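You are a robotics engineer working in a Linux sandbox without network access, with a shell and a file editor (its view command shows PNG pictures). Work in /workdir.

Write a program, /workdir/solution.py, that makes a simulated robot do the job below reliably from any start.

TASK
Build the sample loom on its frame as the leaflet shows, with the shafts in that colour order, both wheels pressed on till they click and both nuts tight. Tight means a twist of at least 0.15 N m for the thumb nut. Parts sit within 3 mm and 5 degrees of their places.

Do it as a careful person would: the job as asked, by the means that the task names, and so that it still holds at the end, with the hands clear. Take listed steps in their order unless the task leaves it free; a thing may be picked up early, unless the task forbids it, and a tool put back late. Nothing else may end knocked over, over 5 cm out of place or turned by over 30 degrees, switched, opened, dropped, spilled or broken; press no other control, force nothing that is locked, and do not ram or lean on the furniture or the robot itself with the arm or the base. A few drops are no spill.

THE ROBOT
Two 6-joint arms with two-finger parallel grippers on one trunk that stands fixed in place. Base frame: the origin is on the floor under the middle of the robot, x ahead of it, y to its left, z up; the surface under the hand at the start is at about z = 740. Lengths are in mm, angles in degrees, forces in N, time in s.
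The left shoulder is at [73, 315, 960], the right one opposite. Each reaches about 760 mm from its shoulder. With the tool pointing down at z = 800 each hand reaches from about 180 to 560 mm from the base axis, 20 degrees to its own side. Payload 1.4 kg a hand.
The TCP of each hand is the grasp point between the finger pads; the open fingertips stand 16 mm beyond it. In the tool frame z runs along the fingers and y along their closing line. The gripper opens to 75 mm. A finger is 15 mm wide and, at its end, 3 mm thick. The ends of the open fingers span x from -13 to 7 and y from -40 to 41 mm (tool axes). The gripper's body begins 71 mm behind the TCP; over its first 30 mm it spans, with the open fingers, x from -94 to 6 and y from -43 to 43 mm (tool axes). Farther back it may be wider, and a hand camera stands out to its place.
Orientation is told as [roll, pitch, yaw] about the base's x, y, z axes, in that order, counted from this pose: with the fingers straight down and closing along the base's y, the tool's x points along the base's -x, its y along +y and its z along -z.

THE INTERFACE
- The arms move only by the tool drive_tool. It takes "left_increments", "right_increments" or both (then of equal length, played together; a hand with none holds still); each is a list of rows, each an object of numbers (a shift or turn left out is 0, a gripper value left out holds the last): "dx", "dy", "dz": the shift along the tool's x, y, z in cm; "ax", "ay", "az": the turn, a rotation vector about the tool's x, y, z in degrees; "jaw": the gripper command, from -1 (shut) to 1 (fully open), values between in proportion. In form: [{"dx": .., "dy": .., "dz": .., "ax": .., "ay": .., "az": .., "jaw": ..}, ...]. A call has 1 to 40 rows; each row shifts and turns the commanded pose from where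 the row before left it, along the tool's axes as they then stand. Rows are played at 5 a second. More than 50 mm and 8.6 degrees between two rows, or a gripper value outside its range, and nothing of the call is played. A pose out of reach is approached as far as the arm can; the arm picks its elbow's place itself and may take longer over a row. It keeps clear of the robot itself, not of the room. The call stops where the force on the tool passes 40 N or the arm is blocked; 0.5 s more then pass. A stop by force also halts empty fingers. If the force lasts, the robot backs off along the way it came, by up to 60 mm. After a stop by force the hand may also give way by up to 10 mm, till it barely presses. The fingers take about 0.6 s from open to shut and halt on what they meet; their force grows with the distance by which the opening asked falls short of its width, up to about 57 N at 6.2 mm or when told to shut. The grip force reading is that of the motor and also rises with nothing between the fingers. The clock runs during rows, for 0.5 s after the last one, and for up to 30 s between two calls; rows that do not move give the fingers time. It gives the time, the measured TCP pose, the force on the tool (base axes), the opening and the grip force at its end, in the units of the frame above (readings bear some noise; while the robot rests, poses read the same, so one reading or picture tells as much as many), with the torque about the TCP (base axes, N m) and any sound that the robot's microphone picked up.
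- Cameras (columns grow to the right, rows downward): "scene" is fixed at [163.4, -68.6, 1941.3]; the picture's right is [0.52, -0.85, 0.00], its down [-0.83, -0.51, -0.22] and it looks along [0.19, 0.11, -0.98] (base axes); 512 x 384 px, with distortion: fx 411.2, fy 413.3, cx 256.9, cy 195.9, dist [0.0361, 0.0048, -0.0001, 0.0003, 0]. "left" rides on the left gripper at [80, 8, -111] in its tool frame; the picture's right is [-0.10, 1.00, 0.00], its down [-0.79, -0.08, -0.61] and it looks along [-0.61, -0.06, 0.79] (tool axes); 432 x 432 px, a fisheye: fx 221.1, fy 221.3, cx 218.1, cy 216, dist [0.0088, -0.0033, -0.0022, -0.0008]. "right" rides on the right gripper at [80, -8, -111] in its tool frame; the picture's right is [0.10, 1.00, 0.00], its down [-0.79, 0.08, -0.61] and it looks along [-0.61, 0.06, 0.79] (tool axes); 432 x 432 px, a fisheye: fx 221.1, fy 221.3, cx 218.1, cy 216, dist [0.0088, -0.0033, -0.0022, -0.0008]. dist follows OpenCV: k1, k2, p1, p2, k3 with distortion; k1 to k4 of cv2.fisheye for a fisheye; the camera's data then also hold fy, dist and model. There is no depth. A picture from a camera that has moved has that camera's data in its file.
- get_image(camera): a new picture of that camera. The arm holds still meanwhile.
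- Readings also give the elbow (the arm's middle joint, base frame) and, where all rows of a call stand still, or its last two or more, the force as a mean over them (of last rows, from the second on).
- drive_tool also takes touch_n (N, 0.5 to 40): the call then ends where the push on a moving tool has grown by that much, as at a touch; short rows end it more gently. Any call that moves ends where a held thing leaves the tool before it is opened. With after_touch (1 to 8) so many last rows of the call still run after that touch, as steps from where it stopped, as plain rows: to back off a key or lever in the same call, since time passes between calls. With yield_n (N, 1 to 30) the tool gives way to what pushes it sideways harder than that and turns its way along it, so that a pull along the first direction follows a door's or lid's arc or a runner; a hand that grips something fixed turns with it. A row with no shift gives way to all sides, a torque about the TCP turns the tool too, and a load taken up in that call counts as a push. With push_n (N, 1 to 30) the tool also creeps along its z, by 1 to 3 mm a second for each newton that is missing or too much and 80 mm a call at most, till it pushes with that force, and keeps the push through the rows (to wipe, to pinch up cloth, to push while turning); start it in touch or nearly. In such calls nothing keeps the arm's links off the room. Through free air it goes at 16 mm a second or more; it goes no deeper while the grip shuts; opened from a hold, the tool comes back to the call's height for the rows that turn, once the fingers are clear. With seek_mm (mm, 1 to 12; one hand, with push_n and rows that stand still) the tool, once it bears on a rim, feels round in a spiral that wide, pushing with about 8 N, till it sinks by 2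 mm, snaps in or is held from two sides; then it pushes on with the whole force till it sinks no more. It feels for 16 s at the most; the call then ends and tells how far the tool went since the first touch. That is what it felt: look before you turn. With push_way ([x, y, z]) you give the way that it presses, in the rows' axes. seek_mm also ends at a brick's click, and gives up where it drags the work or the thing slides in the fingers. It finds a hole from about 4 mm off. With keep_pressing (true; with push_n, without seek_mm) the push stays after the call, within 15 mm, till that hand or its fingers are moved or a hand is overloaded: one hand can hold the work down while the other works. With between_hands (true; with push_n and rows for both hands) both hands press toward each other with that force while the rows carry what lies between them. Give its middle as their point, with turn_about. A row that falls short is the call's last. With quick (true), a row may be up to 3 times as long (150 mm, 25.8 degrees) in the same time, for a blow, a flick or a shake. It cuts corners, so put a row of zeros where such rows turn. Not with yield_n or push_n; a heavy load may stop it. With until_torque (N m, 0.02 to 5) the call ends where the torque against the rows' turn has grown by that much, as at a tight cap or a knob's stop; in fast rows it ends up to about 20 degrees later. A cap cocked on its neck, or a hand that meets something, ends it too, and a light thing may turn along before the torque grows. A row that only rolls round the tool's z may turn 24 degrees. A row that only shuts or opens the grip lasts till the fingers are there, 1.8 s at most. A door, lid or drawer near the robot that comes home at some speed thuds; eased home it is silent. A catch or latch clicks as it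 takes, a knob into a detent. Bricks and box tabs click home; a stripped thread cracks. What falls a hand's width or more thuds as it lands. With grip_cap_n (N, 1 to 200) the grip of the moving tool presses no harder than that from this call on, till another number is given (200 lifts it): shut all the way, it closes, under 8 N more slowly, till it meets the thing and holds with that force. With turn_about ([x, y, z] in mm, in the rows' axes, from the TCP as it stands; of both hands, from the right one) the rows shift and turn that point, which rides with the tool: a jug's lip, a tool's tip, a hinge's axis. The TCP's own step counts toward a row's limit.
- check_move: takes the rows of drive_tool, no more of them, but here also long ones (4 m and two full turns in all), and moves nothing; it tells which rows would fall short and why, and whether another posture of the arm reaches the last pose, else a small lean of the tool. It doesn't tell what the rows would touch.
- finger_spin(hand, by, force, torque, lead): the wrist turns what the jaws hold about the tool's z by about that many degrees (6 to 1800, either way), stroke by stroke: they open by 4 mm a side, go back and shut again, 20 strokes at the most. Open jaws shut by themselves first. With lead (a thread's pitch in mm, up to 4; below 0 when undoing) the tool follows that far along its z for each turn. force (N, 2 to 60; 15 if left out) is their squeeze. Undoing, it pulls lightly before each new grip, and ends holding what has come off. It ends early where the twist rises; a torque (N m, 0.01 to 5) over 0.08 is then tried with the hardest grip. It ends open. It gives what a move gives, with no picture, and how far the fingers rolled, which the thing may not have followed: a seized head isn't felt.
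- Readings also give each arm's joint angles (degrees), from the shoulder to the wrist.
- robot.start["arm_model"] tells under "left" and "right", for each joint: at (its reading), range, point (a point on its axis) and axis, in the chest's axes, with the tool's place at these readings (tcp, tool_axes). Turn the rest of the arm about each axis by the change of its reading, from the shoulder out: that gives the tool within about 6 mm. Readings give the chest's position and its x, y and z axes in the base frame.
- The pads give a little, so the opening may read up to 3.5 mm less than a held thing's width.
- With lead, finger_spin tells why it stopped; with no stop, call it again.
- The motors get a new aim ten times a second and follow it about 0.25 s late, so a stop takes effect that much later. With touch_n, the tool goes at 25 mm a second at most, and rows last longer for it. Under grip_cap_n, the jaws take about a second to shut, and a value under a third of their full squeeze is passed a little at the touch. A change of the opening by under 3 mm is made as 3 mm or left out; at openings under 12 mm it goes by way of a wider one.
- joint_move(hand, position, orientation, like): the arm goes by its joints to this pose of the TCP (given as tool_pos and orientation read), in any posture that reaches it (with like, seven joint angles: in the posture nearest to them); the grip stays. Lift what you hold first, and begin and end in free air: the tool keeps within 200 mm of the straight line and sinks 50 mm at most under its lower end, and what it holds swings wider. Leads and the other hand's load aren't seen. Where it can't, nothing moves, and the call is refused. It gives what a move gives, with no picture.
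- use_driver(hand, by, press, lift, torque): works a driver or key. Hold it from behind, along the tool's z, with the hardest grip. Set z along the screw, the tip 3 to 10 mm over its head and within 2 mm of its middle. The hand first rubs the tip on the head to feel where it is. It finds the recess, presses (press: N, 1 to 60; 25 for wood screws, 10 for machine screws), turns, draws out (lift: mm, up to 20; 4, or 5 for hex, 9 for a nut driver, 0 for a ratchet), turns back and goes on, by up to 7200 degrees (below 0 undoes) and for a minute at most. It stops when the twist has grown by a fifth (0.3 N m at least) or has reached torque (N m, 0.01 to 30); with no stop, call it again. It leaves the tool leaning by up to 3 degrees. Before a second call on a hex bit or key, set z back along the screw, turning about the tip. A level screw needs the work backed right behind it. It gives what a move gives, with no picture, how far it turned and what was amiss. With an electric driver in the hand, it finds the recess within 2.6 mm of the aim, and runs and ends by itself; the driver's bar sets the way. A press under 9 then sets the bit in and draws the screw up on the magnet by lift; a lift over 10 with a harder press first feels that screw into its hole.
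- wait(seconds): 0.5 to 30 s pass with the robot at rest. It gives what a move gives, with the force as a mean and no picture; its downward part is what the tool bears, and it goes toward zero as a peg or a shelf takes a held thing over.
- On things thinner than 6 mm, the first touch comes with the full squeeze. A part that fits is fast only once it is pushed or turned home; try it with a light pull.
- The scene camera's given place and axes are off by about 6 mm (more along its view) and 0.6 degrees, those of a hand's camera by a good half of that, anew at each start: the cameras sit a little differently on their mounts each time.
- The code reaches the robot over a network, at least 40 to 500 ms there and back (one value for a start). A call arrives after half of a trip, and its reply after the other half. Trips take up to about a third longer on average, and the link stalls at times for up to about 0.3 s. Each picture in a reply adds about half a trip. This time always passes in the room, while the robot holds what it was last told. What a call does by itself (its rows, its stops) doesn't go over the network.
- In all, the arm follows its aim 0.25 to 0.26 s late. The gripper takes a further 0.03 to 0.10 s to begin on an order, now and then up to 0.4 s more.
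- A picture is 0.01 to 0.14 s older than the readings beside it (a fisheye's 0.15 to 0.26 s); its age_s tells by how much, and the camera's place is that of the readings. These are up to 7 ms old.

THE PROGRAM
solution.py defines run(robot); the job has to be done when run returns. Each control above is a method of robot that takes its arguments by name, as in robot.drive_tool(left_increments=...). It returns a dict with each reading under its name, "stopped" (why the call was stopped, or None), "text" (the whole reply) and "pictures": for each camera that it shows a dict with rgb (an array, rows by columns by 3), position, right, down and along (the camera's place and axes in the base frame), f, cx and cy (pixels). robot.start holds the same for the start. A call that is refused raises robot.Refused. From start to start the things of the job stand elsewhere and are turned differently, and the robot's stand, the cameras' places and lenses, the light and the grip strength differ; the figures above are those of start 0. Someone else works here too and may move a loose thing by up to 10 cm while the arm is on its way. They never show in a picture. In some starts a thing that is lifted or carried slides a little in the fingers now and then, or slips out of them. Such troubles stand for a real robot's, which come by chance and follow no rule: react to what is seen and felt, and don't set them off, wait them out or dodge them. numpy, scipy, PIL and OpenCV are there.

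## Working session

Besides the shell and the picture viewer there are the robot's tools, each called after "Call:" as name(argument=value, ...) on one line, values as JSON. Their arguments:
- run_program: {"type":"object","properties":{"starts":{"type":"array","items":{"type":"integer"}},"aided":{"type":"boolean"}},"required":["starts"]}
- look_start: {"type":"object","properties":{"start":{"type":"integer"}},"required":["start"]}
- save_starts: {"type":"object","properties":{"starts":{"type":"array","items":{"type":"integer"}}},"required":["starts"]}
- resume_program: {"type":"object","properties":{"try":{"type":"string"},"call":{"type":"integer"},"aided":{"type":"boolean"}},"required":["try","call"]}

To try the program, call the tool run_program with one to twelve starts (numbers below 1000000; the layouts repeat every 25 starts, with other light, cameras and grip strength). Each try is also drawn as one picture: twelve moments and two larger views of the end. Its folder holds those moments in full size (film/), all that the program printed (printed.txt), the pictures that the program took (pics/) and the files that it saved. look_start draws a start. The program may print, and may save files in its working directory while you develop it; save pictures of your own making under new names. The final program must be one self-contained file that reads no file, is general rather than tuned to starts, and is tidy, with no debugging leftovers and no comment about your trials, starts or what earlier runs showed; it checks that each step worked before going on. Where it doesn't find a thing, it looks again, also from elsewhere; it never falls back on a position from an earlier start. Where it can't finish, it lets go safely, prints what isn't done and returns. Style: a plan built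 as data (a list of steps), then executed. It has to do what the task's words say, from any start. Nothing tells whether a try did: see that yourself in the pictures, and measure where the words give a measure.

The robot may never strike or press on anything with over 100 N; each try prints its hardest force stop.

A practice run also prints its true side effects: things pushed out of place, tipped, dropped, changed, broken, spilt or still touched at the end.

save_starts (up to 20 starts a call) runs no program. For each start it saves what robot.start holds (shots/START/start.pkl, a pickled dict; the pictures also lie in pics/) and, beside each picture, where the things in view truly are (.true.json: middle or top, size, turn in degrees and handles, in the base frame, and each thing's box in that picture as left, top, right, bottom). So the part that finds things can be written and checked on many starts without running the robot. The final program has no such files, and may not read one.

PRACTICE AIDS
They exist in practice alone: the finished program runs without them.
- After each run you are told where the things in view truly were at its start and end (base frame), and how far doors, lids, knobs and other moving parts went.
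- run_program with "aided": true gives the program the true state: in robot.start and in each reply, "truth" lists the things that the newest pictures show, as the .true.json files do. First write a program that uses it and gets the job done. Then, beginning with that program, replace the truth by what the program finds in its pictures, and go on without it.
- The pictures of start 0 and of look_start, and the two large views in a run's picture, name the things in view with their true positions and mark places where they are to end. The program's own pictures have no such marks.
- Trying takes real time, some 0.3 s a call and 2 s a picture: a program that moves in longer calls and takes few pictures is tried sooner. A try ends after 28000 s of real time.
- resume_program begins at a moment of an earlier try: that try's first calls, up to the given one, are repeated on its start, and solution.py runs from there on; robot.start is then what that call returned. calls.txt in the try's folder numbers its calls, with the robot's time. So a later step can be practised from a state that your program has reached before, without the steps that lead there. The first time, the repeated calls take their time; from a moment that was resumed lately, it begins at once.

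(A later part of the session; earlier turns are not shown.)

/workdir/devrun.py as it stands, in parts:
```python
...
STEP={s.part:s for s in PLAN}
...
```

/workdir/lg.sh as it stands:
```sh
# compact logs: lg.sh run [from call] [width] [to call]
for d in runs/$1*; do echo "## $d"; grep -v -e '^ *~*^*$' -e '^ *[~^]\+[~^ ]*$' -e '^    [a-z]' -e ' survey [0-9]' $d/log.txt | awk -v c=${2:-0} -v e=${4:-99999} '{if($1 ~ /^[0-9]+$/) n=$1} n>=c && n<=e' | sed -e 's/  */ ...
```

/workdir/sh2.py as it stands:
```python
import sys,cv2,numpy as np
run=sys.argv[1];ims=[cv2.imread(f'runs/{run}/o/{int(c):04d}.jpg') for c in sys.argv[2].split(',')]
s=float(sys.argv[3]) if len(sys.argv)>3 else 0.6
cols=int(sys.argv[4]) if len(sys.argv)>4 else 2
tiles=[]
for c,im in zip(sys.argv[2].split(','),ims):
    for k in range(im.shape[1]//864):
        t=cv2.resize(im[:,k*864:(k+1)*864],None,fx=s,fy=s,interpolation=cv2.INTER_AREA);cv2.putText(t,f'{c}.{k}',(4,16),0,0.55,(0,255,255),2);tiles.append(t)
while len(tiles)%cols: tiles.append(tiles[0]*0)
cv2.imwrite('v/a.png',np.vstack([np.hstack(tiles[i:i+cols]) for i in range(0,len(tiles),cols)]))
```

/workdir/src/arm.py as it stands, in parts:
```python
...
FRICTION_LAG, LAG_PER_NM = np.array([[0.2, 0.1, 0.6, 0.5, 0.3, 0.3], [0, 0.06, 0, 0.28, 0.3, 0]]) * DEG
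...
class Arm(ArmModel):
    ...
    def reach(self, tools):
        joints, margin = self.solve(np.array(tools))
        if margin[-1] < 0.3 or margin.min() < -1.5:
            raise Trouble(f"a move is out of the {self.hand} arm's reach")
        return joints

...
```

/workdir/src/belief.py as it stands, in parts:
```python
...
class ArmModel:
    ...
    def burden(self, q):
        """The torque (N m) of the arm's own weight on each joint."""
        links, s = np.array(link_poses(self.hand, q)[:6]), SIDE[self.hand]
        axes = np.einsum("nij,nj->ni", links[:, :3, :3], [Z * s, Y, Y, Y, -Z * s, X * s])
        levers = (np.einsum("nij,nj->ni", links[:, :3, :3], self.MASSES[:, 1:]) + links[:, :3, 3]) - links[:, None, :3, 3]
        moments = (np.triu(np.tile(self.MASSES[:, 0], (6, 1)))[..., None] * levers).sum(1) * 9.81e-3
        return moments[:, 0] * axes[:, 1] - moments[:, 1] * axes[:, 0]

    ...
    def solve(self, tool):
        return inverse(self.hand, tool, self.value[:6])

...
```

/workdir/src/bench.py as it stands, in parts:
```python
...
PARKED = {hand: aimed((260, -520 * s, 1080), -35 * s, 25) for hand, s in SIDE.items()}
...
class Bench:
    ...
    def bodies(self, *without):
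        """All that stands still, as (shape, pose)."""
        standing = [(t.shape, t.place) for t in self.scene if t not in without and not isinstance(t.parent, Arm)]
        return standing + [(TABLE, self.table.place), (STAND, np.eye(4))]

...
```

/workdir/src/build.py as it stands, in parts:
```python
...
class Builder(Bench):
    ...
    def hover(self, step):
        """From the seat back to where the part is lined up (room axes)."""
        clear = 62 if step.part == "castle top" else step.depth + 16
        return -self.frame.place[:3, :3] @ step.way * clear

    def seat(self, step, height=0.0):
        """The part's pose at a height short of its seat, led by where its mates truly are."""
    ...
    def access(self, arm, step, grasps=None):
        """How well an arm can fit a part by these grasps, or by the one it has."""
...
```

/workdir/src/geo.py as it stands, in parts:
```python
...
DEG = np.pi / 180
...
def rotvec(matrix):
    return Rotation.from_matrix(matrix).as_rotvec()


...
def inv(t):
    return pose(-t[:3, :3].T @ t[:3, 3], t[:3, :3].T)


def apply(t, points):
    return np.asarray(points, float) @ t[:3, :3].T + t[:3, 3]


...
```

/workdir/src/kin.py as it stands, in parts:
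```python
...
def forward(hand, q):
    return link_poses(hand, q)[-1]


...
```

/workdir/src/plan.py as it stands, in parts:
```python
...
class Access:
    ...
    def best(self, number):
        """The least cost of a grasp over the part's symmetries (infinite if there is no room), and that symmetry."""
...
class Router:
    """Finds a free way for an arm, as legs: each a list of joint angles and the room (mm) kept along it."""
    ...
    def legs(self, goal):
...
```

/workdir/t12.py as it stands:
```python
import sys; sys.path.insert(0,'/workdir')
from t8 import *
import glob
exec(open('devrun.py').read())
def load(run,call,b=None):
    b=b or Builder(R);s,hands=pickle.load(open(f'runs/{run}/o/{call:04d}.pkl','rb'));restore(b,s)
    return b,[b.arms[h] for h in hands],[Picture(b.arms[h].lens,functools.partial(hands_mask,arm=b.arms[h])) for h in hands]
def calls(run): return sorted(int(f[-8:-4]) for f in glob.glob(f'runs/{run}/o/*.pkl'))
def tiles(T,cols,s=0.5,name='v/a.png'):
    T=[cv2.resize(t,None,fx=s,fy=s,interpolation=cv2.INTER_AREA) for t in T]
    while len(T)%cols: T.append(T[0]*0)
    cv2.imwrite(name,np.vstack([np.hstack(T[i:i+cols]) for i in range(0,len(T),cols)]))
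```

View /workdir/v/a.png

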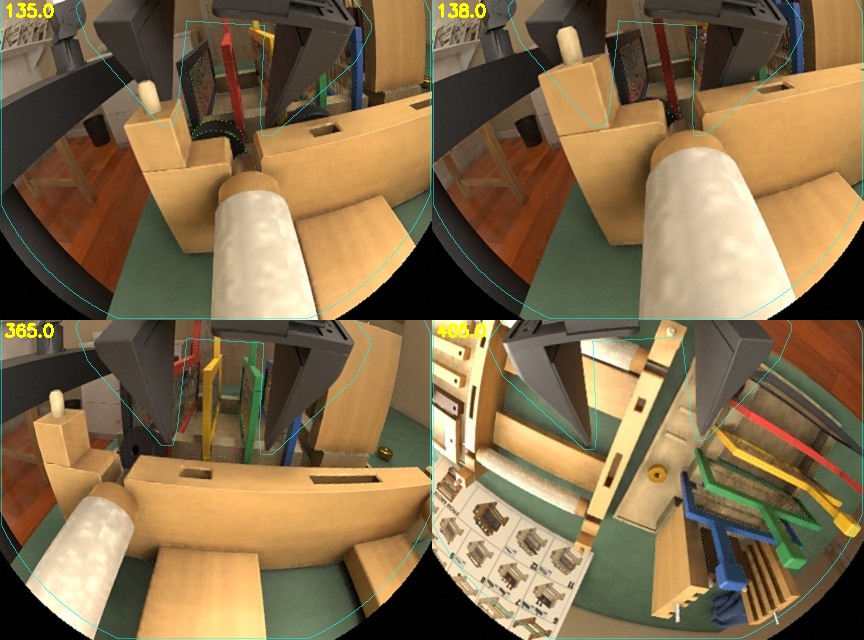

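```bash
cd /workdir; sh lg.sh 033_start26 1102 120 1260 | grep -v ' look ' | cut -c1-120 | head -44;  sh lg.sh 033_start26 1630 130 1708 | grep -e seated -e amiss | cut -c1-100
```

```text
## runs/033_start26
1102 2661s TROUBLE it is not where it was
1111 2679s found top 0.75 [629.1 -385.5 745.3] [-0.2 2.8 -0.8]
1114 2695s chain right c=6.1 p=[-5 -108 8] z=[0.6 -0 -0.8] y=[0 1 0] |
1124 2722s closing [-1 -0.4 -0.2 -0 -0.2 -0.2] [0.4 -1.3 2.1 -1.7 0.1 0.6]
1128 2728s chain right c=0.0 p=[-5 -108 9] z=[0.6 -0 -0.8] y=[0 1 0] |
1141 2756s at [[1.1 -4.1] [1.3 -4.1]] [25.6 27.5]
1145 2763s at [[1.1 -2 ] [1.1 -2 ]] [30.1 29.9]
1149 2770s at [[-0.2 0.1] [-0.1 0.1]] [31.1 31.1]
1150 2777s entered [[-1 0.2 0 ] [-0.4 0.2 0 ]] [15.7 15.3]
1151 2780s glided [[0 0.5 0 ] [1.3 0.5 0 ]] [-0 0]
1154 2781s at [[-0.3 0.7] [1.1 0.7]] [0.5 0.3]
1160 2791s seated? [[-0.9 -0.3 0 ] [-1 -0.3 0 ]] [0.3 0.4] 329.10 0.77
=== right nut call 1160 t 2791 real 4650 cpu 419
1167 2811s chain right c=6.5 p=[-9 0 21] z=[0.7 0 -0.7] y=[0 1 0] |
1178 2845s closing [5.1 -2.4 1.6 0.5 0.2 -0.4] [0.4 1.6 -3.5 2.1 0.7 0.4]
1181 2857s closing [-0.4 2.1 -0.9 -0.4 -0.2 0.2] [0.3 1.6 -4.2 2 0.6 0.4]
1185 2863s chain right c=0.0 p=[-15 0 21] z=[0.8 0 -0.6] y=[0 1 0] |
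1200 2898s at [[1 -10]] [17.1]
1204 2905s at [[1.8 -2.2]] [17.9]
1208 2912s at [[-0.7 0.8]] [16.6]
1209 2919s entered [[-0.7 2.2 0 ]] [11.6]
1210 2925s worked 2.00 [[0 -4.9 0 ]] [6.2]
1211 2931s worked 3.00 [[0.4 -3.6 0 ]] [4.8]
 >> drive_tool right hand out of reach, approached as far as the arm can: row 17 (row 17: the arm would meet the other a
1212 2936s TROUBLE the right arm was stopped: out of reach
1215 2940s chain right c=0.0 p=[-12 0 21] z=[0.8 0 -0.6] y=[-0 1 0] |
 >> stopped drive_tool stopped in row 9 (right hand): the held thing left the tool; the commanded pose is now the measur
1220 2955s TROUBLE the right arm was stopped: stopped in row 9 (right hand): the held thing left the tool; the commanded
1224 2962s found nut 0.34 [533.2 -212.2 1017.2] [26.2 28.6 -0.8]
1227 2968s found nut 0.36 [533.2 -212.2 1017.2] [26.2 28.6 -0.8]
1232 2991s found nut 0.00 [533.3 -212.2 1017.1] [26.2 28.6 -0.8]
1238 3009s found nut 0.00 [533.3 -212.2 1017.1] [26.2 28.6 -0.8]
1241 3028s found nut 0.00 [533.3 -212.2 1017.1] [26.2 28.6 -0.8]
1244 3054s found nut 0.00 [533.3 -212.2 1017.1] [26.2 28.6 -0.8]
1247 3077s found nut 0.50 [533.3 -212.2 1017.1] [26.2 28.6 -0.8]
1247 3077s TROUBLE did not find it
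1251 3103s found nut 0.40 [533.3 -212.2 1017.1] [26.2 28.6 -0.8]
1256 3118s found nut 0.40 [533.2 -212.2 1017.2] [26.2 28.6 -0.8]
1630 4393s seated? [[1 0.5 0 ] [0.3 0.5 0 ]] [0.5 0.3] 197.88 0.65
1647 4434s seated? [[0.6 -0.1 0 ] [0.7 -0.1 0 ]] [-0.3 0.4] 62.80 0.83
1657 4460s seated? [[0.3 0 -0.3]] [2] 40.92 0.75
1661 4468s seated? [[-0.2 0.1 0 ] [-0.2 -0.1 0 ]] [-1.2 -1.4] 23.66 0.66
1665 4484s seated? [[-4.4 0.7 0 ] [-4.4 0.4 0 ]] [2 1.8] 22.17 0.32
1668 4489s seated? [[-4.5 1.3 0 ] [-4.5 1.1 0 ]] [3.5 3.2] 22.89 0.30
1671 4495s seated? [[-5.8 0.8 0 ] [-5.8 -0.4 0 ]] [3.9 4.1] 27.93 0.53
1674 4501s seated? [[-7.2 -0.9 0 ] [6.7 -0.8 0 ]] [-1 -1.1] 62.91 0.38
1679 4519s seated? [[-7.6 0.1 0 ] [5.8 0.1 0 ]] [-0.2 -0.3] 79.07 0.55
1683 4533s seated? [[-5.5 -0.5 0 ] [4.9 -0.5 0 ]] [-1.6 -0.3] 40.22 0.64
1687 4547s seated? [[1.1 -0.4 0 ] [7.5 -0.5 0 ]] [-0.4 -0.7] 57.81 0.37
1690 4553s seated? [[1 0.1 0 ] [-0.4 0.2 0 ]] [-0.5 -1.6] 66.69 0.57
1694 4563s seated? [[0 -0 0 ] [2 -0.1 0 ]] [2.3 -0.4] 72.35 0.70
1698 4576s seated? [[2.3 1.6 0 ] [4.1 2.5 0 ]] [0.8 22.4] 198.86 0.72
1701 4581s seated? [[1.5 1.8 0 ] [2.4 2.9 0 ]] [0.5 22.9] 142.44 0.78
1704 4588s seated? [[2.2 1.4 0 ] [2.9 2.6 0 ]] [0.9 24.3] 198.78 0.73
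1708 4596s seated? [[-0.1 -0.2 0 ] [-0.1 -0.2 0 ]] [-0.2 -0.2] 34.09 0.74
amiss ['right post', 'blue shaft', 'castle top']
```

```bash
cd /workdir; sh lg.sh 033_start38 1016 120 1124 | cut -c1-120 | head -44;  sh lg.sh 033_start27 1172 120 1275 | cut -c1-120 | grep -v found
```

```text
## runs/033_start38
1023 2122s look nut 1 share 0.13 seen 42 WIDE
1026 2129s found nut 0.87 [672 131.1 730.3] [0.5 2.7 -0 ]
1033 2143s look nut 1 share 0.89 seen 37 
1033 2143s chain left c=11.0 p=[-9 -2 26] z=[0.7 0.1 -0.7] y=[0 1 0.2] |
1039 2168s look nut 1 share 0.91 seen 64 
1042 2173s look nut 1 share 0.83 seen 37 
1044 2182s closing [1.9 -0.1 -1 -0 0.2 0.2] [0.2 1.3 -1.8 0.7 0.1 0.4]
1045 2184s TROUBLE the left hand does not hold it (opening 0 mm)
1054 2200s look nut 1 share 0.05 seen 29 
1060 2224s found nut 0.84 [707.6 120.5 724.3] [1 0.3 -0 ]
1065 2244s look nut 1 share 0.95 seen 35 
1069 2252s look rack 1 share 0.93 seen 192 
1072 2257s look rack 1 share 0.92 seen 144 
1074 2266s closing [0.1 0.5 0.6 -0 -0.2 0.1] [0.3 1 -0.9 -0.2 0.1 0.4]
1081 2276s look rack 1 share 0.89 seen 107 
1082 2280s pulled [-33.4 -0.6 0.1 -0.1 -0 2 ]
1082 2280s chain left c=13.6 p=[-7 10 24] z=[0.5 -0.6 -0.6] y=[0.9 0.5 0.2] |
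1088 2294s look nut 1 share 0.72 seen 69 
1091 2299s look nut 1 share 0.72 seen 64 WIDE
1093 2309s closing [2.8 -1 0.3 0.3 0.4 -0.2] [0.1 1.6 -3.4 1.5 0.2 0.3]
1094 2310s TROUBLE the left hand does not hold it (opening 0 mm)
1099 2318s look nut 1 share 0.02 seen 43 
1103 2328s found nut 0.50 [707 119.8 727 ] [-0.4 1.5 0.2]
1109 2346s found nut 0.50 [707 119.8 727 ] [-0.4 1.5 0.2]
1116 2366s found nut 0.49 [707 119.8 727 ] [-0.4 1.5 0.2]
1120 2377s found nut 0.70 [798.1 26.6 744.5] [36.1 -85.1 34.6]
1124 2404s look nut 1 share 0.65 seen 23 
1124 2404s TROUBLE found no way to hold it that reaches its place
1124 2404s TROUBLE found no way to hold it that reaches its place
1124 2404s TROUBLE found no way to hold it that reaches its place
1124 2404s TROUBLE found no way to hold it that reaches its place
1124 2404s TROUBLE found no way to hold it that reaches its place
1124 2404s TROUBLE found no way to hold it that reaches its place
=== left beater arm call 1124 t 2404 real 4337 cpu 286
1124 2404s chain left c=1.1 p=[-5 0 84] z=[0.6 0 -0.8] y=[0 1 0] |
## runs/033_start27
1172 2858s look top 2 share 0.72 seen 304 
1172 2858s seated? [[-0.1 -0 0 ] [-0.2 -0 0 ]] [0.3 1 ] 304.85 0.72
=== right nut call 1172 t 2858 real 4734 cpu 555
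1180 2877s look nut 1 share 0.74 seen 27 
1180 2877s chain right c=9.9 p=[-12 2 25] z=[0.7 -0.1 -0.7] y=[0 1 -0.2] |
1187 2919s look nut 1 share 0.79 seen 68 
1190 2924s look nut 1 share 0.80 seen 55 
1192 2934s closing [-1.8 -1.5 -1.3 -0 -0 0.1] [0.1 0.1 -0.5 0.2 0.1 0.2]
1193 2936s TROUBLE the right hand does not hold it (opening 0 mm)
1201 2951s look nut 1 share 0.89 seen 25 WIDE
1201 2951s chain right c=19.6 p=[-7 -2 30] z=[0.5 0.2 -0.8] y=[-0.8 0.5 -0.4] |
1205 2985s look nut 1 share 0.00 seen 0 
1209 2995s look nut 2 share 0.96 seen 46 
1213 3001s look nut 2 share 0.87 seen 28 
1215 3011s closing [-4 -1.8 -3.4 0.1 -0.3 0.2] [0.1 0.2 -1 0.8 0.1 0.2]
1218 3022s closing [-1.6 -2.4 -1.6 0.2 -0.1 0.1] [0 0.3 -1.3 1.2 0.1 0.2]
1219 3023s TROUBLE the right hand does not hold it (opening 0 mm)
1229 3045s look nut 1 share 0.30 seen 37 WIDE
1243 3084s look nut 1 share 0.87 seen 44 
=== left nut call 1243 t 3084 real 5366 cpu 790
1250 3132s look nut 1 share 0.01 seen 39 
1262 3165s look nut 1 share 0.83 seen 44 
1262 3165s chain left c=19.1 p=[-9 -0 29] z=[0.7 0.1 -0.7] y=[-0.5 0.8 -0.4] |
1267 3184s look nut 1 share 0.97 seen 63 
1270 3189s look nut 1 share 0.86 seen 65 
1272 3199s closing [-1.3 0.2 -0.8 0.1 -0.3 -0.1] [-0.3 0 -0.2 -0.1 -0.1 -0.5]
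1273 3200s TROUBLE the left hand does not hold it (opening 8 mm)
```

```bash
cd /workdir; sh lg.sh 033_start27 1660 120 1700 | cut -c1-120 | grep -v found | head -16; sh lg.sh 033_start26 1565 120 1600 | cut -c1-120 | grep -v found | head -16;  sh lg.sh 033_start29 890 140 1013 | cut -c1-140 | grep -v ' look ' | grep -v ' at '; sh lg.sh 033_start32 528 140 575 | cut -c1-140 | head -14
```

```text
## runs/033_start27
1660 4038s look reed 2 share 0.77 seen 156 
1660 4038s seated? [[0.6 2.1 0 ] [1.6 2.1 0 ]] [0.2 0.2] 156.18 0.77
=== beater cap call 1660 t 4038 real 7048 cpu 870
1660 4038s chain right c=5.5 p=[0 9 37] z=[-0 -0.5 -0.9] y=[1 -0 0] |
1669 4062s look cap 1 share 0.79 seen 73 
1672 4068s look cap 1 share 0.76 seen 67 
1674 4077s closing [0.6 0.4 0.7 -0 0 0.2] [-0.3 -1.3 1.4 -0 -0.2 -0.3]
1675 4078s TROUBLE the right hand does not hold it (opening 23 mm)
1679 4085s look cap 1 share 0.06 seen 87 
1687 4102s look cap 1 share 0.77 seen 77 WIDE
1687 4102s chain right c=5.2 p=[0 9 37] z=[0 -0.5 -0.9] y=[1 0 0] |
1691 4111s look cap 1 share 0.60 seen 84 
1694 4116s look cap 1 share 0.54 seen 65 
1696 4125s closing [-1.7 -0.2 0.1 0.1 -0.2 0.2] [-0.2 -1.4 1.2 0.6 -0 -0.1]
1697 4127s TROUBLE the right hand does not hold it (opening 23 mm)
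## runs/033_start26
1565 4241s chain right c=5.8 p=[0 9 37] z=[0 -0.5 -0.9] y=[1 0 0] |
1572 4262s look cap 1 share 0.81 seen 86 
1575 4268s look cap 1 share 0.74 seen 78 
1577 4278s closing [-1.8 -0.1 -0.9 -0 0.1 -0 ] [-0.3 0.2 -1 0.6 0 -0.2]
1578 4279s TROUBLE the right hand does not hold it (opening 18 mm)
1583 4289s look cap 1 share 0.15 seen 105 WIDE
1589 4308s look cap 1 share 0.85 seen 155 WIDE
1589 4308s chain right c=5.1 p=[0 9 37] z=[-0 -0.5 -0.9] y=[1 -0 0] |
1592 4314s look cap 1 share 0.60 seen 85 
1595 4320s look cap 1 share 0.64 seen 59 
1597 4330s closing [-0.6 -0.5 -0.7 -0 -0.1 -0.1] [-0.2 0.1 -0.1 -0.1 0 -0.4]
## runs/033_start29
 890 2043s seated? [[-0.4 -0.1 0 ] [-0.4 0.2 0 ]] [0.4 0.5] 182.63 0.63
=== blue shaft call 890 t 2043 real 3618 cpu 384
 890 2043s chain right c=4.0 p=[-1 -66 173] z=[0.8 0 -0.6] y=[0 1 0] |
 904 2076s closing [-0 1.1 1.4 -0.1 -0.1 0.1] [0.3 -0.3 -1.6 2.1 0.1 0.4]
 908 2081s chain right c=0.0 p=[-1 -66 173] z=[0.8 -0 -0.6] y=[0 1 -0] |
 911 2087s TROUBLE something held up the right arm
 911 2087s chain right c=0.0 p=[-1 -66 173] z=[0.8 -0 -0.6] y=[0 1 -0] |
 930 2120s entered [[0.4 -0.8 0 ] [-0.6 -0.8 0 ]] [132 132.4]
 931 2125s glided [[0.1 -0.5 0 ] [-0.5 -0.5 0 ]] [69.3 69.9]
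 932 2129s glided [[0.7 0.1 0 ] [0.1 0.1 0 ]] [9.6 9 ]
 933 2131s glided [[11.6 1.1 0 ] [10.6 1.1 0 ]] [-0.4 -1.5]
 942 2139s seated? [[1.8 -0.7 0 ] [-0.3 -0.7 0 ]] [-0.9 -0.3] 318.59 0.74
=== green shaft call 942 t 2139 real 3795 cpu 395
 942 2139s chain left c=1.4 p=[0 72 93] z=[0 -0.5 -0.9] y=[-1 0 0] | right c=1.1 p=[-0 -22 173] z=[0.9 0 -0.5] y=[0 1 0] |
 954 2171s closing [-0.2 1.6 -0.3 -0 0.1 0 ] [0.2 0.2 -0.1 0 -0.1 0.3]
 958 2176s chain left c=0.0 p=[-0 72 94] z=[-0 -0.5 -0.9] y=[-1 0 0] | right c=1.1 p=[-0 -22 173] z=[0.9 0 -0.5] y=[0 1 0] |
 958 2176s TROUBLE found no free way for the left arm
 958 2176s chain left c=0.0 p=[-0 72 94] z=[-0 -0.5 -0.9] y=[-1 0 0] | right c=1.7 p=[-1 -22 173] z=[0.8 0 -0.6] y=[0 1 0] |
 978 2240s closing [0.9 1.3 0.7 -0.1 -0.1 0.1] [0.5 -0.5 -1.3 2.4 0.4 -0.1]
 984 2246s chain right c=0.0 p=[-2 -22 172] z=[0.8 0 -0.6] y=[-0 1 0] |
 992 2276s TROUBLE something held up the right arm
 992 2276s chain right c=0.0 p=[-2 -22 172] z=[0.8 0 -0.6] y=[-0 1 0] |
 994 2283s TROUBLE something held up the right arm
 994 2283s chain right c=0.0 p=[-2 -22 172] z=[0.8 0 -0.6] y=[-0 1 0] |
 997 2290s TROUBLE something held up the right arm
 997 2290s chain right c=0.0 p=[-2 -22 172] z=[0.8 0 -0.6] y=[-0 1 0] |
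1000 2297s TROUBLE something held up the right arm
1003 2307s chain right c=0.0 p=[-2 -22 172] z=[0.8 0 -0.6] y=[-0 1 0] |
1007 2318s TROUBLE something held up the right arm
1007 2318s chain right c=0.0 p=[-2 -22 172] z=[0.8 0 -0.6] y=[-0 1 0] |
1009 2322s TROUBLE something held up the right arm
1009 2322s chain right c=0.0 p=[-2 -22 172] z=[0.8 0 -0.6] y=[-0 1 0] |
1011 2327s TROUBLE something held up the right arm
=== yellow shaft call 1013 t 2332 real 4169 cpu 441
1013 2332s chain right c=6.1 p=[0 12 179] z=[0 0.9 -0.5] y=[-1 0 0] |
1013 2332s TROUBLE found no free way for the right arm
1013 2332s chain right c=6.1 p=[0 12 179] z=[0 0.9 -0.5] y=[-1 0 0] |
1013 2332s TROUBLE found no free way for the right arm
1013 2332s chain right c=6.3 p=[0 12 179] z=[0 0.9 -0.5] y=[-1 0 0] |
1013 2332s TROUBLE found no free way for the right arm
1013 2332s chain right c=1.5 p=[0 -101 91] z=[0 0.6 -0.8] y=[-1 0 0] | left c=1.8 p=[1 22 174] z=[1 0 0] y=[0 1 0] |
## runs/033_start32
 528 1119s look post 2 share 0.74 seen 213 
 528 1119s seated? [[-0.1 0.5 0 ] [-0.1 0.6 0 ]] [0.5 0.6] 213.30 0.74
=== right post call 528 t 1119 real 1882 cpu 215
 528 1119s chain right c=4.0 p=[5 0 131] z=[-0.8 0 -0.6] y=[0 -1 0] |
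 538 1139s look post 1 share 0.81 seen 36 
 541 1144s look post 1 share 0.80 seen 16 
 542 1149s closing [0.6 1.7 2 0.2 -0.1 -0.2] [-0.1 -0.4 0.6 -0.2 -0.2 -0.2]
 >> stopped drive_tool stopped in row 11 (right hand): the held thing left the tool; the commanded pose is now the measured one
 544 1154s TROUBLE the right arm was stopped: stopped in row 11 (right hand): the held thing left the tool; the commanded pose is now the me
 551 1170s look post 1 share 0.14 seen 131 
 >> drive_tool heard: thud, thud
 558 1188s moved? frame True
 558 1188s found post 0.39 [521.9 90.3 809.6] [1.1 0.4 179.7]
```

```bash
cd /workdir; ls runs/033_start29 | head -20; grep -n -E '^ *(909|910|911|990|991|992|993|994)\b' runs/033_start29/calls.txt | cut -c1-400; sh lg.sh 033_start30 1119 140 1150 | cut -c1-140 | grep -v ' at '; sh lg.sh 033_start30 1229 140 1290 | cut -c1-140 | grep -v ' at ' | grep -v ' look '
```

```text
calls.txt
cp_1013.pkl
cp_1119.pkl
cp_112.pkl
cp_1171.pkl
cp_1235.pkl
cp_1369.pkl
cp_154.pkl
cp_1542.pkl
cp_1588.pkl
cp_1655.pkl
cp_1707.pkl
cp_1898.pkl
cp_1913.pkl
cp_211.pkl
cp_2113.pkl
cp_2209.pkl
cp_2411.pkl
cp_271.pkl
cp_311.pkl
909:909 2082.9 s drive_tool
910:910 2084.9 s drive_tool
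911:911 2086.8 s drive_tool
990:990 2271.5 s drive_tool
991:991 2274.1 s drive_tool
992:992 2276.4 s drive_tool
993:993 2280.3 s drive_tool
994:994 2282.6 s drive_tool
## runs/033_start30
1119 3571s look yellow 2 share 0.71 seen 214 
1119 3571s seated? [[2.1 0.3 0 ] [1.2 0.3 0 ]] [-0 0.9] 214.83 0.71
=== red shaft call 1119 t 3571 real 7072 cpu 2440
1119 3571s chain left c=4.1 p=[-0 66 173] z=[0.9 0 -0.5] y=[0 1 0] |
1126 3588s look red 1 share 0.80 seen 145 
1129 3594s look red 1 share 0.70 seen 159 
1131 3603s closing [1.8 0.2 0.9 -0.1 0.2 0 ] [0.4 -0.7 -1 2.1 0.4 0.2]
1135 3608s look red 1 share 0.77 seen 167 
1135 3608s chain left c=0.0 p=[-1 66 170] z=[0.9 0 -0.5] y=[-0 1 0] |
1141 3619s TROUBLE something held up the left arm
1141 3619s chain left c=0.0 p=[-1 66 170] z=[0.9 0 -0.5] y=[-0 1 0] |
1143 3622s TROUBLE something held up the left arm
1143 3622s chain left c=0.0 p=[-1 66 170] z=[0.9 0 -0.5] y=[-0 1 0] |
1145 3626s TROUBLE something held up the left arm
1145 3626s chain left c=0.0 p=[-1 66 170] z=[0.9 0 -0.5] y=[-0 1 0] |
1147 3629s TROUBLE something held up the left arm
1147 3629s chain left c=0.0 p=[-1 66 170] z=[0.9 0 -0.5] y=[-0 1 0] |
## runs/033_start30
1229 3812s seated? [[-1.2 0.8 0 ] [-0.7 0.8 0 ]] [1.4 0.4] 235.33 0.74
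=== right nut call 1229 t 3812 real 7523 cpu 2470
1234 3827s TROUBLE something held up the right arm
1234 3827s chain right c=5.1 p=[-8 0 22] z=[0.6 0 -0.8] y=[0 1 0] |
1244 3854s closing [-0.7 0.7 -0.7 0.2 -0.3 -0.2] [-0.7 -0.7 1.8 -1.4 0 -0.7]
1248 3860s chain right c=0.0 p=[-10 -0 23] z=[0.6 -0 -0.8] y=[0 1 -0] |
1273 3911s entered [[0.2 0.4 0 ]] [6.7]
1274 3917s worked 3.00 [[0.2 3 0 ]] [6.9]
1283 3929s seated? [[-1.6 -5.1 0 ]] [8.7] 16.73 0.52
1285 3938s TROUBLE something held up the left arm
1286 3940s sweep right 136 [0.1 0.4 -0.9]
1288 3947s TROUBLE something held up the left arm
1289 3949s sweep right 136 [0.1 0.4 -0.9]
```

```bash
cd /workdir; cat src/kin.py; python3 sh2.py 033_start29 908,984,1003,1038 0.5 2; ls runs/033_start29/o | sed -n '/09[0-9][0-9].jpg/p;/10[0-4][0-9].jpg/p' | tr '\n' ' '
```

```text
from geo import *

# ---------------------------------------------------------------- the arms' kinematics
SIDE = {"left": -1, "right": 1}
JOINT_MIN = np.array([-148, -88, 2, -88, 2, -118]) * DEG
JOINT_MAX = np.array([173, 118, 175, 88, 178, 118]) * DEG
SHOULDER_OUT, UPPER_ARM, FOREARM, WRIST = 20.0, 264.0, (245.0, 60.0), 74.0
FLANGE_TO_TOOL = pose((166.3, 0, -44), [[0, 0, 1], [0, 1, 0], [-1, 0, 0]])
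TOOL_TO_FLANGE = inv(FLANGE_TO_TOOL)


def arm_base(hand):
    return np.array([60.0, -300.0 * SIDE[hand], 960.0])


def link_poses(hand, q):
    """The pose of each link, at its joint, and last that of the tool."""
    s = SIDE[hand]
    steps = [(arm_base(hand), Z * s * q[0]), (X * SHOULDER_OUT, Y * q[1]), (Z * UPPER_ARM, Y * (q[2] - np.pi / 2)),
             (X * FOREARM[0] + Z * FOREARM[1], Y * q[3]), (X * WRIST, Z * s * (np.pi / 2 - q[4])), (X * 0, X * s * q[5])]
    links = [np.eye(4)]
    for position, turn in steps:
        links.append(links[-1] @ pose(position, rot(turn)))
    return links[1:] + [links[-1] @ FLANGE_TO_TOOL]


def forward(hand, q):
    return link_poses(hand, q)[-1]


def jacobian(hand, q):
    """The tool's shift and turn, in base axes, for each joint."""
    *links, tool = link_poses(hand, q)
    s = SIDE[hand]
    axes = np.array([link[:3, :3] @ a for link, a in zip(links, (Z * s, Y, Y, Y, -Z * s, X * s))])
    return np.c_[np.cross(axes, tool[:3, 3] - np.array([link[:3, 3] for link in links])), axes].T


def inverse(hand, tool, offsets):
    """Joint angles for tool poses, and the margin (degrees) left to the limits of joints that read less by the offsets."""
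    s = SIDE[hand]
    flange = tool @ TOOL_TO_FLANGE
    x, y, z = np.moveaxis(flange[..., :3, 3] - arm_base(hand), -1, 0)
    heading = np.arctan2(y, x)
    cos, sin = np.cos(heading)[..., None], np.sin(heading)[..., None]
    ahead, across = cos * flange[..., 0, :] + sin * flange[..., 1, :], cos * flange[..., 1, :] - sin * flange[..., 0, :]
    pitch, swing = np.arctan2(-flange[..., 2, 0], ahead[..., 0]), np.arcsin(np.clip(across[..., 0], -1, 1))
    roll = np.arctan2(-across[..., 2], across[..., 1])
    out, up = np.hypot(x, y) - SHOULDER_OUT - WRIST * np.cos(pitch), z + WRIST * np.sin(pitch)
    span, fore = np.hypot(out, up), np.hypot(*FOREARM)
    bend = np.arccos(np.clip((span ** 2 - UPPER_ARM ** 2 - fore ** 2) / (2 * UPPER_ARM * fore), -1, 1))
    shoulder = np.arctan2(out, up) - np.arctan2(fore * np.sin(bend), UPPER_ARM + fore * np.cos(bend))
    elbow = bend + np.arctan2(FOREARM[1], FOREARM[0])
    q = np.stack([s * heading, shoulder, elbow, pitch + np.pi / 2 - shoulder - elbow, np.pi / 2 - s * swing, s * roll], -1)
    return q, np.minimum(np.minimum(q - offsets - JOINT_MIN, JOINT_MAX + offsets - q).min(-1) / DEG, (UPPER_ARM + fore - span) / 2)
0902.jpg 0908.jpg 0919.jpg 0925.jpg 0929.jpg 0936.jpg 0942.jpg 0950.jpg 0953.jpg 0958.jpg 0967.jpg 0971.jpg 0973.jpg 0976.jpg 0984.jpg 1038.jpg 1045.jpg [ WARN:0@0.015] global loadsave.cpp:275 findDecoder imread_('runs/033_start29/o/1003.jpg'): can't open/read file: check file path/integrity
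Traceback (most recent call last):
  File "/workdir/sh2.py", line 7, in <module>
    for k in range(im.shape[1]//864):
                   ^^^^^^^^
AttributeError: 'NoneType' object has no attribute 'shape'
```

```bash
cd /workdir; cat > t16.py <<'EOF'
from t12 import *
def show(b,arm,tool):
    goal=arm.reach([tool])[0];print(' from',arm.joints/DEG,'cmd-q',(arm.known_command-arm.q)/DEG)
    for c,room in Router(arm,b.bodies(),None,b.rng).legs(goal): print('   leg',len(c),c[-1]/DEG,room,forward(arm.hand,c[-1])[:3,3],'lag',(FRICTION_LAG+LAG_PER_NM*np.abs(arm.burden(c[-1])))/DEG)
for run,call,hand,part in (('033_start29',908,'right','blue shaft'),('033_start29',984,'right','green shaft'),('033_start30',1135,'left','red shaft')):
    b,_,_=load(run,call);arm=b.arms[hand];st=STEP[part];print(run,call)
    turn=b.access(arm,st).best(0)[1];o=arm.other;o.q=o.solve(PARKED[o.hand])[0]
    show(b,arm,b.seat(st,np.linalg.norm(b.hover(st))+10)@turn@inv(arm.load.value))
b,_,_=load('033_start30',1283);print('park');show(b,b.arms['left'],PARKED['left'])
for run,call in (('033_start29',1003),('033_start29',919)):
    b,_,_=load(run,call);a=b.arms['right'];print(call,a.joints/DEG,(a.known_command-a.q)/DEG)
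EOF
python3 t16.py; ls runs/033_start29/o | sed -n '/099/p;/10[0-2][0-9].pkl/p' | tr '\n' ' '
```

```text
033_start29 908
 from [ 61.3  52.7  41.3  59.2 133.6  53.8] cmd-q [ 0.1  1.2 -4.4  3.5  0.3  0.4]
   leg 2 [ 62.4  53.7  34.3  66.1 134.1  55.1] 9 [393.7 144.2 977. ] lag [0.2 0.8 0.6 0.7 0.4 0.3]
   leg 1 [ 60.3  37.6  44.3  56.6 134.8  37.4] 27.0 [ 407.1  110.5 1082.1] lag [0.2 0.7 0.6 0.8 0.4 0.3]
   leg 1 [ 41.5  37.4  43.4  56.3 117.   39.6] 27.0 [ 503.7   24.8 1073.2] lag [0.2 0.7 0.6 0.8 0.4 0.3]
   leg 1 [ 24.3   4.4  63.   66.3 109.9  18. ] 27.0 [ 428.4 -181.9 1180.4] lag [0.2 0.5 0.6 0.8 0.3 0.3]
   leg 2 [ 24.3   0.9  73.2  59.6 109.9  18. ] 9 [ 428.4 -181.9 1156.4] lag [0.2 0.4 0.6 0.8 0.3 0.3]
033_start29 984
 from [ 36.9   9.  100.9  14.1  44.6 -61.5] cmd-q [ 0.6  0.  -2.3  2.2  0.5 -0.3]
   leg 1 [ 55.4  12.9  53.1  26.9  72.8 -40.2] 27.0 [ 336.   138.5 1325.8] lag [0.2 0.5 0.6 1.  0.3 0.3]
   leg 1 [40.3  4.6 66.3 57.8 91.1 -1.5] 27.0 [ 377.5  -36.1 1175.3] lag [0.2 0.5 0.6 0.9 0.3 0.3]
   leg 1 [39.6  3.9 70.1 61.7 91.6 10. ] 27.0 [ 361.4  -46.6 1145.9] lag [0.2 0.5 0.6 0.8 0.3 0.3]
   leg 1 [ 36.5   2.2  64.6  70.7 118.3  27.4] 27.0 [ 384.5 -136.  1179.1] lag [0.2 0.4 0.6 0.8 0.4 0.3]
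   leg 3 [ 33.3   3.2  70.2  62.9 116.1  24.7] 9 [ 411.8 -137.  1155.7] lag [0.2 0.5 0.6 0.8 0.4 0.3]
033_start30 1135
 from [  3.7 -40.  154.2   7.8  93.5   2. ] cmd-q [ 0.2 -0.9 -2.2  1.6 -0.   0.3]
   leg 2 [  3.7 -41.  149.   14.   93.5   2. ] 9 [338.8 290.7 976.5] lag [0.2 0.2 0.6 0.9 0.3 0.3]
   leg 1 [ 20.2 -16.2 103.1  39.5 101.6  13.5] 27.0 [ 400.9  199.7 1110.3] lag [0.2 0.3 0.6 0.9 0.3 0.3]
   leg 1 [ 49.3  18.3  57.2  60.  120.3  27.5] 27.0 [ 408.2   -3.2 1139.7] lag [0.2 0.6 0.6 0.8 0.4 0.3]
   leg 1 [ 54.7  32.   33.6  69.8 133.7  35.1] 27.0 [ 417.4  -36.7 1163.8] lag [0.2 0.7 0.6 0.8 0.4 0.3]
   leg 2 [ 52.4  32.6  36.5  64.8 132.1  32.9] 9 [ 438.   -37.  1151.5] lag [0.2 0.7 0.6 0.8 0.4 0.3]
park
 from [ 68.6  35.8  80.   37.6 123.6 -93.3] cmd-q [ 1.8  0.5 -2.  -4.8 -2.9 -3.4]
   leg 12 [ 79.9  25.6  70.2  65.1 128.  -80.5] 9 [ 271.1 -104.7 1062.1] lag [0.2 0.7 0.6 0.7 0.4 0.3]
   leg 1 [ 72.5  21.   67.5  73.4 125.3 -85.1] 27.0 [ 309.7  -52.9 1096.4] lag [0.2 0.6 0.6 0.7 0.4 0.3]
   leg 1 [-49.2  -3.7  85.8  73.6  84.1 -12.9] 27.0 [ 260.  520. 1080.] lag [0.2 0.4 0.6 0.7 0.3 0.3]Traceback (most recent call last):
  File "/workdir/t16.py", line 11, in <module>
    b,_,_=load(run,call);a=b.arms['right'];print(call,a.joints/DEG,(a.known_command-a.q)/DEG)
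          ~~~~^^^^^^^^^^
  File "/workdir/t12.py", line 6, in load
    b=b or Builder(R);s,hands=pickle.load(open(f'runs/{run}/o/{call:04d}.pkl','rb'));restore(b,s)
                                          ~~~~^^^^^^^^^^^^^^^^^^^^^^^^^^^^^^^^^^^^^
FileNotFoundError: [Errno 2] No such file or directory: 'runs/033_start29/o/1003.pkl'
```

```bash
cd /workdir; cat > t16.py <<'EOF'
from t12 import *
for run,hand in (('033_start29','right'),('033_start30','left'),('033_start38','left')):
    rows=[]
    for c in calls(run):
        s,_=pickle.load(open(f'runs/{run}/o/{c:04d}.pkl','rb'));a=s['arms'][hand]
        if a['known_command'] is None: continue
        A,B=forward(hand,a['q']),forward(hand,a['known_command']);E=A@inv(B)
        rows.append(np.r_[c,apply(E,(400,0,900))-(400,0,900),rotvec(E[:3,:3])/DEG,(a['known_command']-a['q'])/DEG])
    rows=np.array(rows);print(run,hand,[l.split()[0] for l in open(f'runs/{run}/calls.txt') if 'joint_move' in l])
    for k in range(0,min(len(rows),330),30): print('  ',np.median(rows[k:k+30],0))
EOF
python3 t16.py
```

```text
033_start29 right ['1', '2', '1048', '1521']
   [50.5  0.9 -0.3 -2.4 -0.1 -0.1 -0.2 -0.1  0.4 -0.4  0.3 -0.2 -0.2]
   [195.    0.5   0.4   0.6  -0.1   0.3  -0.1  -0.    0.4   0.2  -0.4  -0.   -0.1]
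   [367.5  -0.3   3.6   0.9  -0.    0.1   0.1  -0.3  -0.5   0.6  -0.3  -0.2  -0.3]
   [605.5   3.2   3.7  -0.2   0.1  -0.    0.1  -0.1  -0.9   0.7   0.3  -0.    0.1]
   [838.    2.   -1.   -9.5  -0.1   0.3   0.1   0.2  -0.6  -1.    1.3   0.2   0.2]
   [1062.5    2.1   -2.5   -3.8   -0.2   -0.1   -0.2    0.1    0.2   -0.9    0.6   -0.2    0.1]
   [1218.5   -1.1   -0.2   -1.9   -0.3    0.3   -0.     0.     0.3   -0.5    0.1   -0.     0.1]
   [1440.    -0.2   -0.8    2.9   -0.2    0.1    0.1   -0.3   -0.2    1.2   -0.9   -0.2   -0.2]
   [1690.    -0.5   -1.     0.7    0.     0.1   -0.     0.3    0.1   -0.1   -0.1    0.1    0.2]
   [1809.5    1.7   -0.1    0.8    0.4    0.1   -0.1    0.3   -0.4   -0.5    0.5    0.     0. ]
   [1899.5    0.5    1.1    1.6    0.4   -0.2   -0.    -0.     0.4   -0.4    0.4    0.4   -0.2]
033_start30 left ['1', '2', '1383']
   [51.5 -0.2 -0.1 -3.5  0.3  0.4 -0.3  0.  -0.3  0.   0.2 -0.4  0.3]
   [200.    0.1  -0.1   0.4  -0.   -0.    0.2  -0.1   0.5   0.1  -0.5   0.2  -0.2]
   [369.5  -3.2  -0.4  -1.4   0.3   0.3  -0.4  -0.5   0.1   0.3  -0.3  -0.3  -0. ]
   [459.5  -2.8  -3.6   1.    0.1   0.   -0.3  -0.5   0.3   0.2  -0.4  -0.2  -0.1]
   [603.5   3.    1.8  -2.   -0.   -0.5   0.3   0.5   0.6  -1.6   1.3   0.5   0. ]
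   [702.5   1.7   2.5  -3.5   0.1  -0.4   0.3   0.3   0.6  -1.5   1.3   0.1   0. ]
   [821.5  -1.9   1.8  -3.6   0.5   0.2  -0.    0.1   0.2  -1.3   0.4  -0.2   0.1]
   [989.   -2.6   2.5  -2.6   0.5   0.    0.2   0.1  -0.1  -1.    0.8  -0.4  -0. ]
   [1162.     1.5    6.7   -6.8    0.5    0.     0.3    0.2    0.1   -1.2    0.5   -0.3    0.3]
   [1416.    -1.     5.2  -11.1    0.5    0.2    0.2    0.2    0.4   -2.     1.9   -0.4    0.3]
   [1608.5   -1.1    6.2  -15.4    0.9    0.3   -0.1    0.2    0.3   -1.9    2.3   -0.3    0.3]
033_start38 left ['1', '2', '198', '669']
   [53.5 -0.8  0.7 -0.4 -0.2  0.2 -0.1 -0.1  0.  -0.4  0.  -0.1  0.2]
   [231.    0.5   2.2   1.4  -0.    0.1   0.2   0.2   0.3  -0.3   0.4  -0.2  -0.1]
   [388.5   0.8   2.9  -3.4   0.4   0.6   0.    0.1  -0.5  -0.3  -0.6   0.1  -0.1]
   [538.5  -2.1   5.    0.7   0.1   0.5  -0.    0.5   0.4   0.3  -1.3   0.7  -0. ]
   [714.5  -3.9   3.8  -0.8   0.    0.6   0.    0.4   0.7   0.   -1.    0.5   0.1]
   [886.5   1.7   3.4   4.1   0.   -0.    0.2   0.1  -0.2  -0.1  -0.   -0.1   0. ]
   [1118.    -1.5    3.8    5.9   -0.1   -0.    -0.1    0.2    1.5   -0.4   -0.3    0.2    0.4]
   [1280.    -0.8    5.7   -0.4    0.4   -0.1   -0.     0.8   -0.3    0.3    0.     0.3    0.5]
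```

```bash
cd /workdir; sed -n '542,560p' runs/033_start32/calls.txt | tr '\n' ';'; ls runs/033_start32/o | grep -E '^05[3-7].*jpg' | tr '\n' ' '; python3 sh2.py 033_start32 538,541,551,558 0.5 2; sh lg.sh 033_start32 43 140 80 | grep -v ' at ' | head -14;  sh lg.sh 033_start32 855 140 900 | grep -v ' at ' | head -14
```

```text
542 1149.0 s drive_tool;543 1150.3 s drive_tool;544 1153.6 s drive_tool;545 1155.9 s joint_move;546 1157.6 s drive_tool;547 1159.5 s drive_tool;548 1165.3 s drive_tool;549 1169.1 s drive_tool;550 1170.3 s wait;551 1170.4 s get_image;552 1175.4 s drive_tool;553 1178.9 s drive_tool;554 1183.9 s drive_tool;555 1185.1 s drive_tool;556 1186.8 s drive_tool;557 1188.0 s wait;558 1188.2 s get_image;559 1205.4 s drive_tool;560 1206.7 s drive_tool;0538.jpg 0541.jpg 0551.jpg 0558.jpg 0563.jpg 0566.jpg 0571.jpg 0575.jpg 0579.jpg ## runs/033_start32
 43 100s look top 1 share 0.82 seen 224 
=== front roller call 43 t 100 real 137 cpu 32
 43 100s chain right c=2.5 p=[0 2 5] z=[0 0 -1] y=[1 0 0] |
 48 110s look roller 1 share 0.86 seen 92 
 51 115s look roller 1 share 0.91 seen 75 
 52 120s closing [-0.4 -1.4 0.5 -0 -0 -0.1] [0.2 0.2 -0.6 0.6 -0 0 ]
 56 125s look roller 1 share 0.84 seen 28 WIDE
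 56 125s chain right c=0.0 p=[0 3 -1] z=[0 0 -1] y=[1 0 0] |
 >> stopped drive_tool stopped in row 4 (right hand): the held thing left the tool; the commanded pose is now the measured one
 57 127s TROUBLE the right arm was stopped: stopped in row 4 (right hand): the held thing left the tool; the commanded pose is now the measu
 61 131s found roller 0.71 [299.4 -450.2 761.6] [5.5 0.6 -1.7]
 64 141s look roller 1 share 0.61 seen 83 WIDE
 64 141s chain right c=7.2 p=[-3 0 13] z=[0.3 0.2 -1 ] y=[1 0 0.3] |
## runs/033_start32
 855 1951s look arm 2 share 0.76 seen 98 
 855 1951s seated? [[-0.2 -0.2 0 ] [-0.2 -0.4 0 ]] [0.6 0.6] 98.57 0.76
=== right beater arm call 855 t 1951 real 3268 cpu 360
 855 1951s chain left c=1.4 p=[0 0 79] z=[0 0.9 -0.3] y=[-1 0 0] |
 863 1968s look arm 1 share 0.83 seen 43 
 866 1974s look arm 1 share 0.78 seen 34 
 868 1983s closing [-1 -0.9 -1.4 0.3 -0.1 -0.1] [0.8 -1.4 1.6 0.7 -0.8 -0.7]
 872 1988s look arm 1 share 0.69 seen 44 
 872 1988s chain left c=0.0 p=[-0 -2 81] z=[0 0.9 -0.4] y=[-1 -0 -0] |
 >> drive_tool heard: thud
 >> stopped drive_tool stopped in row 9 (left hand): the held thing left the tool; the commanded pose is now the measured one
 874 1996s TROUBLE the left arm was stopped: stopped in row 9 (left hand): the held thing left the tool; the commanded pose is now the measu
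 878 2006s found arm 0.25 [595 36.6 880.3] [19 13.3 -176.3]
```

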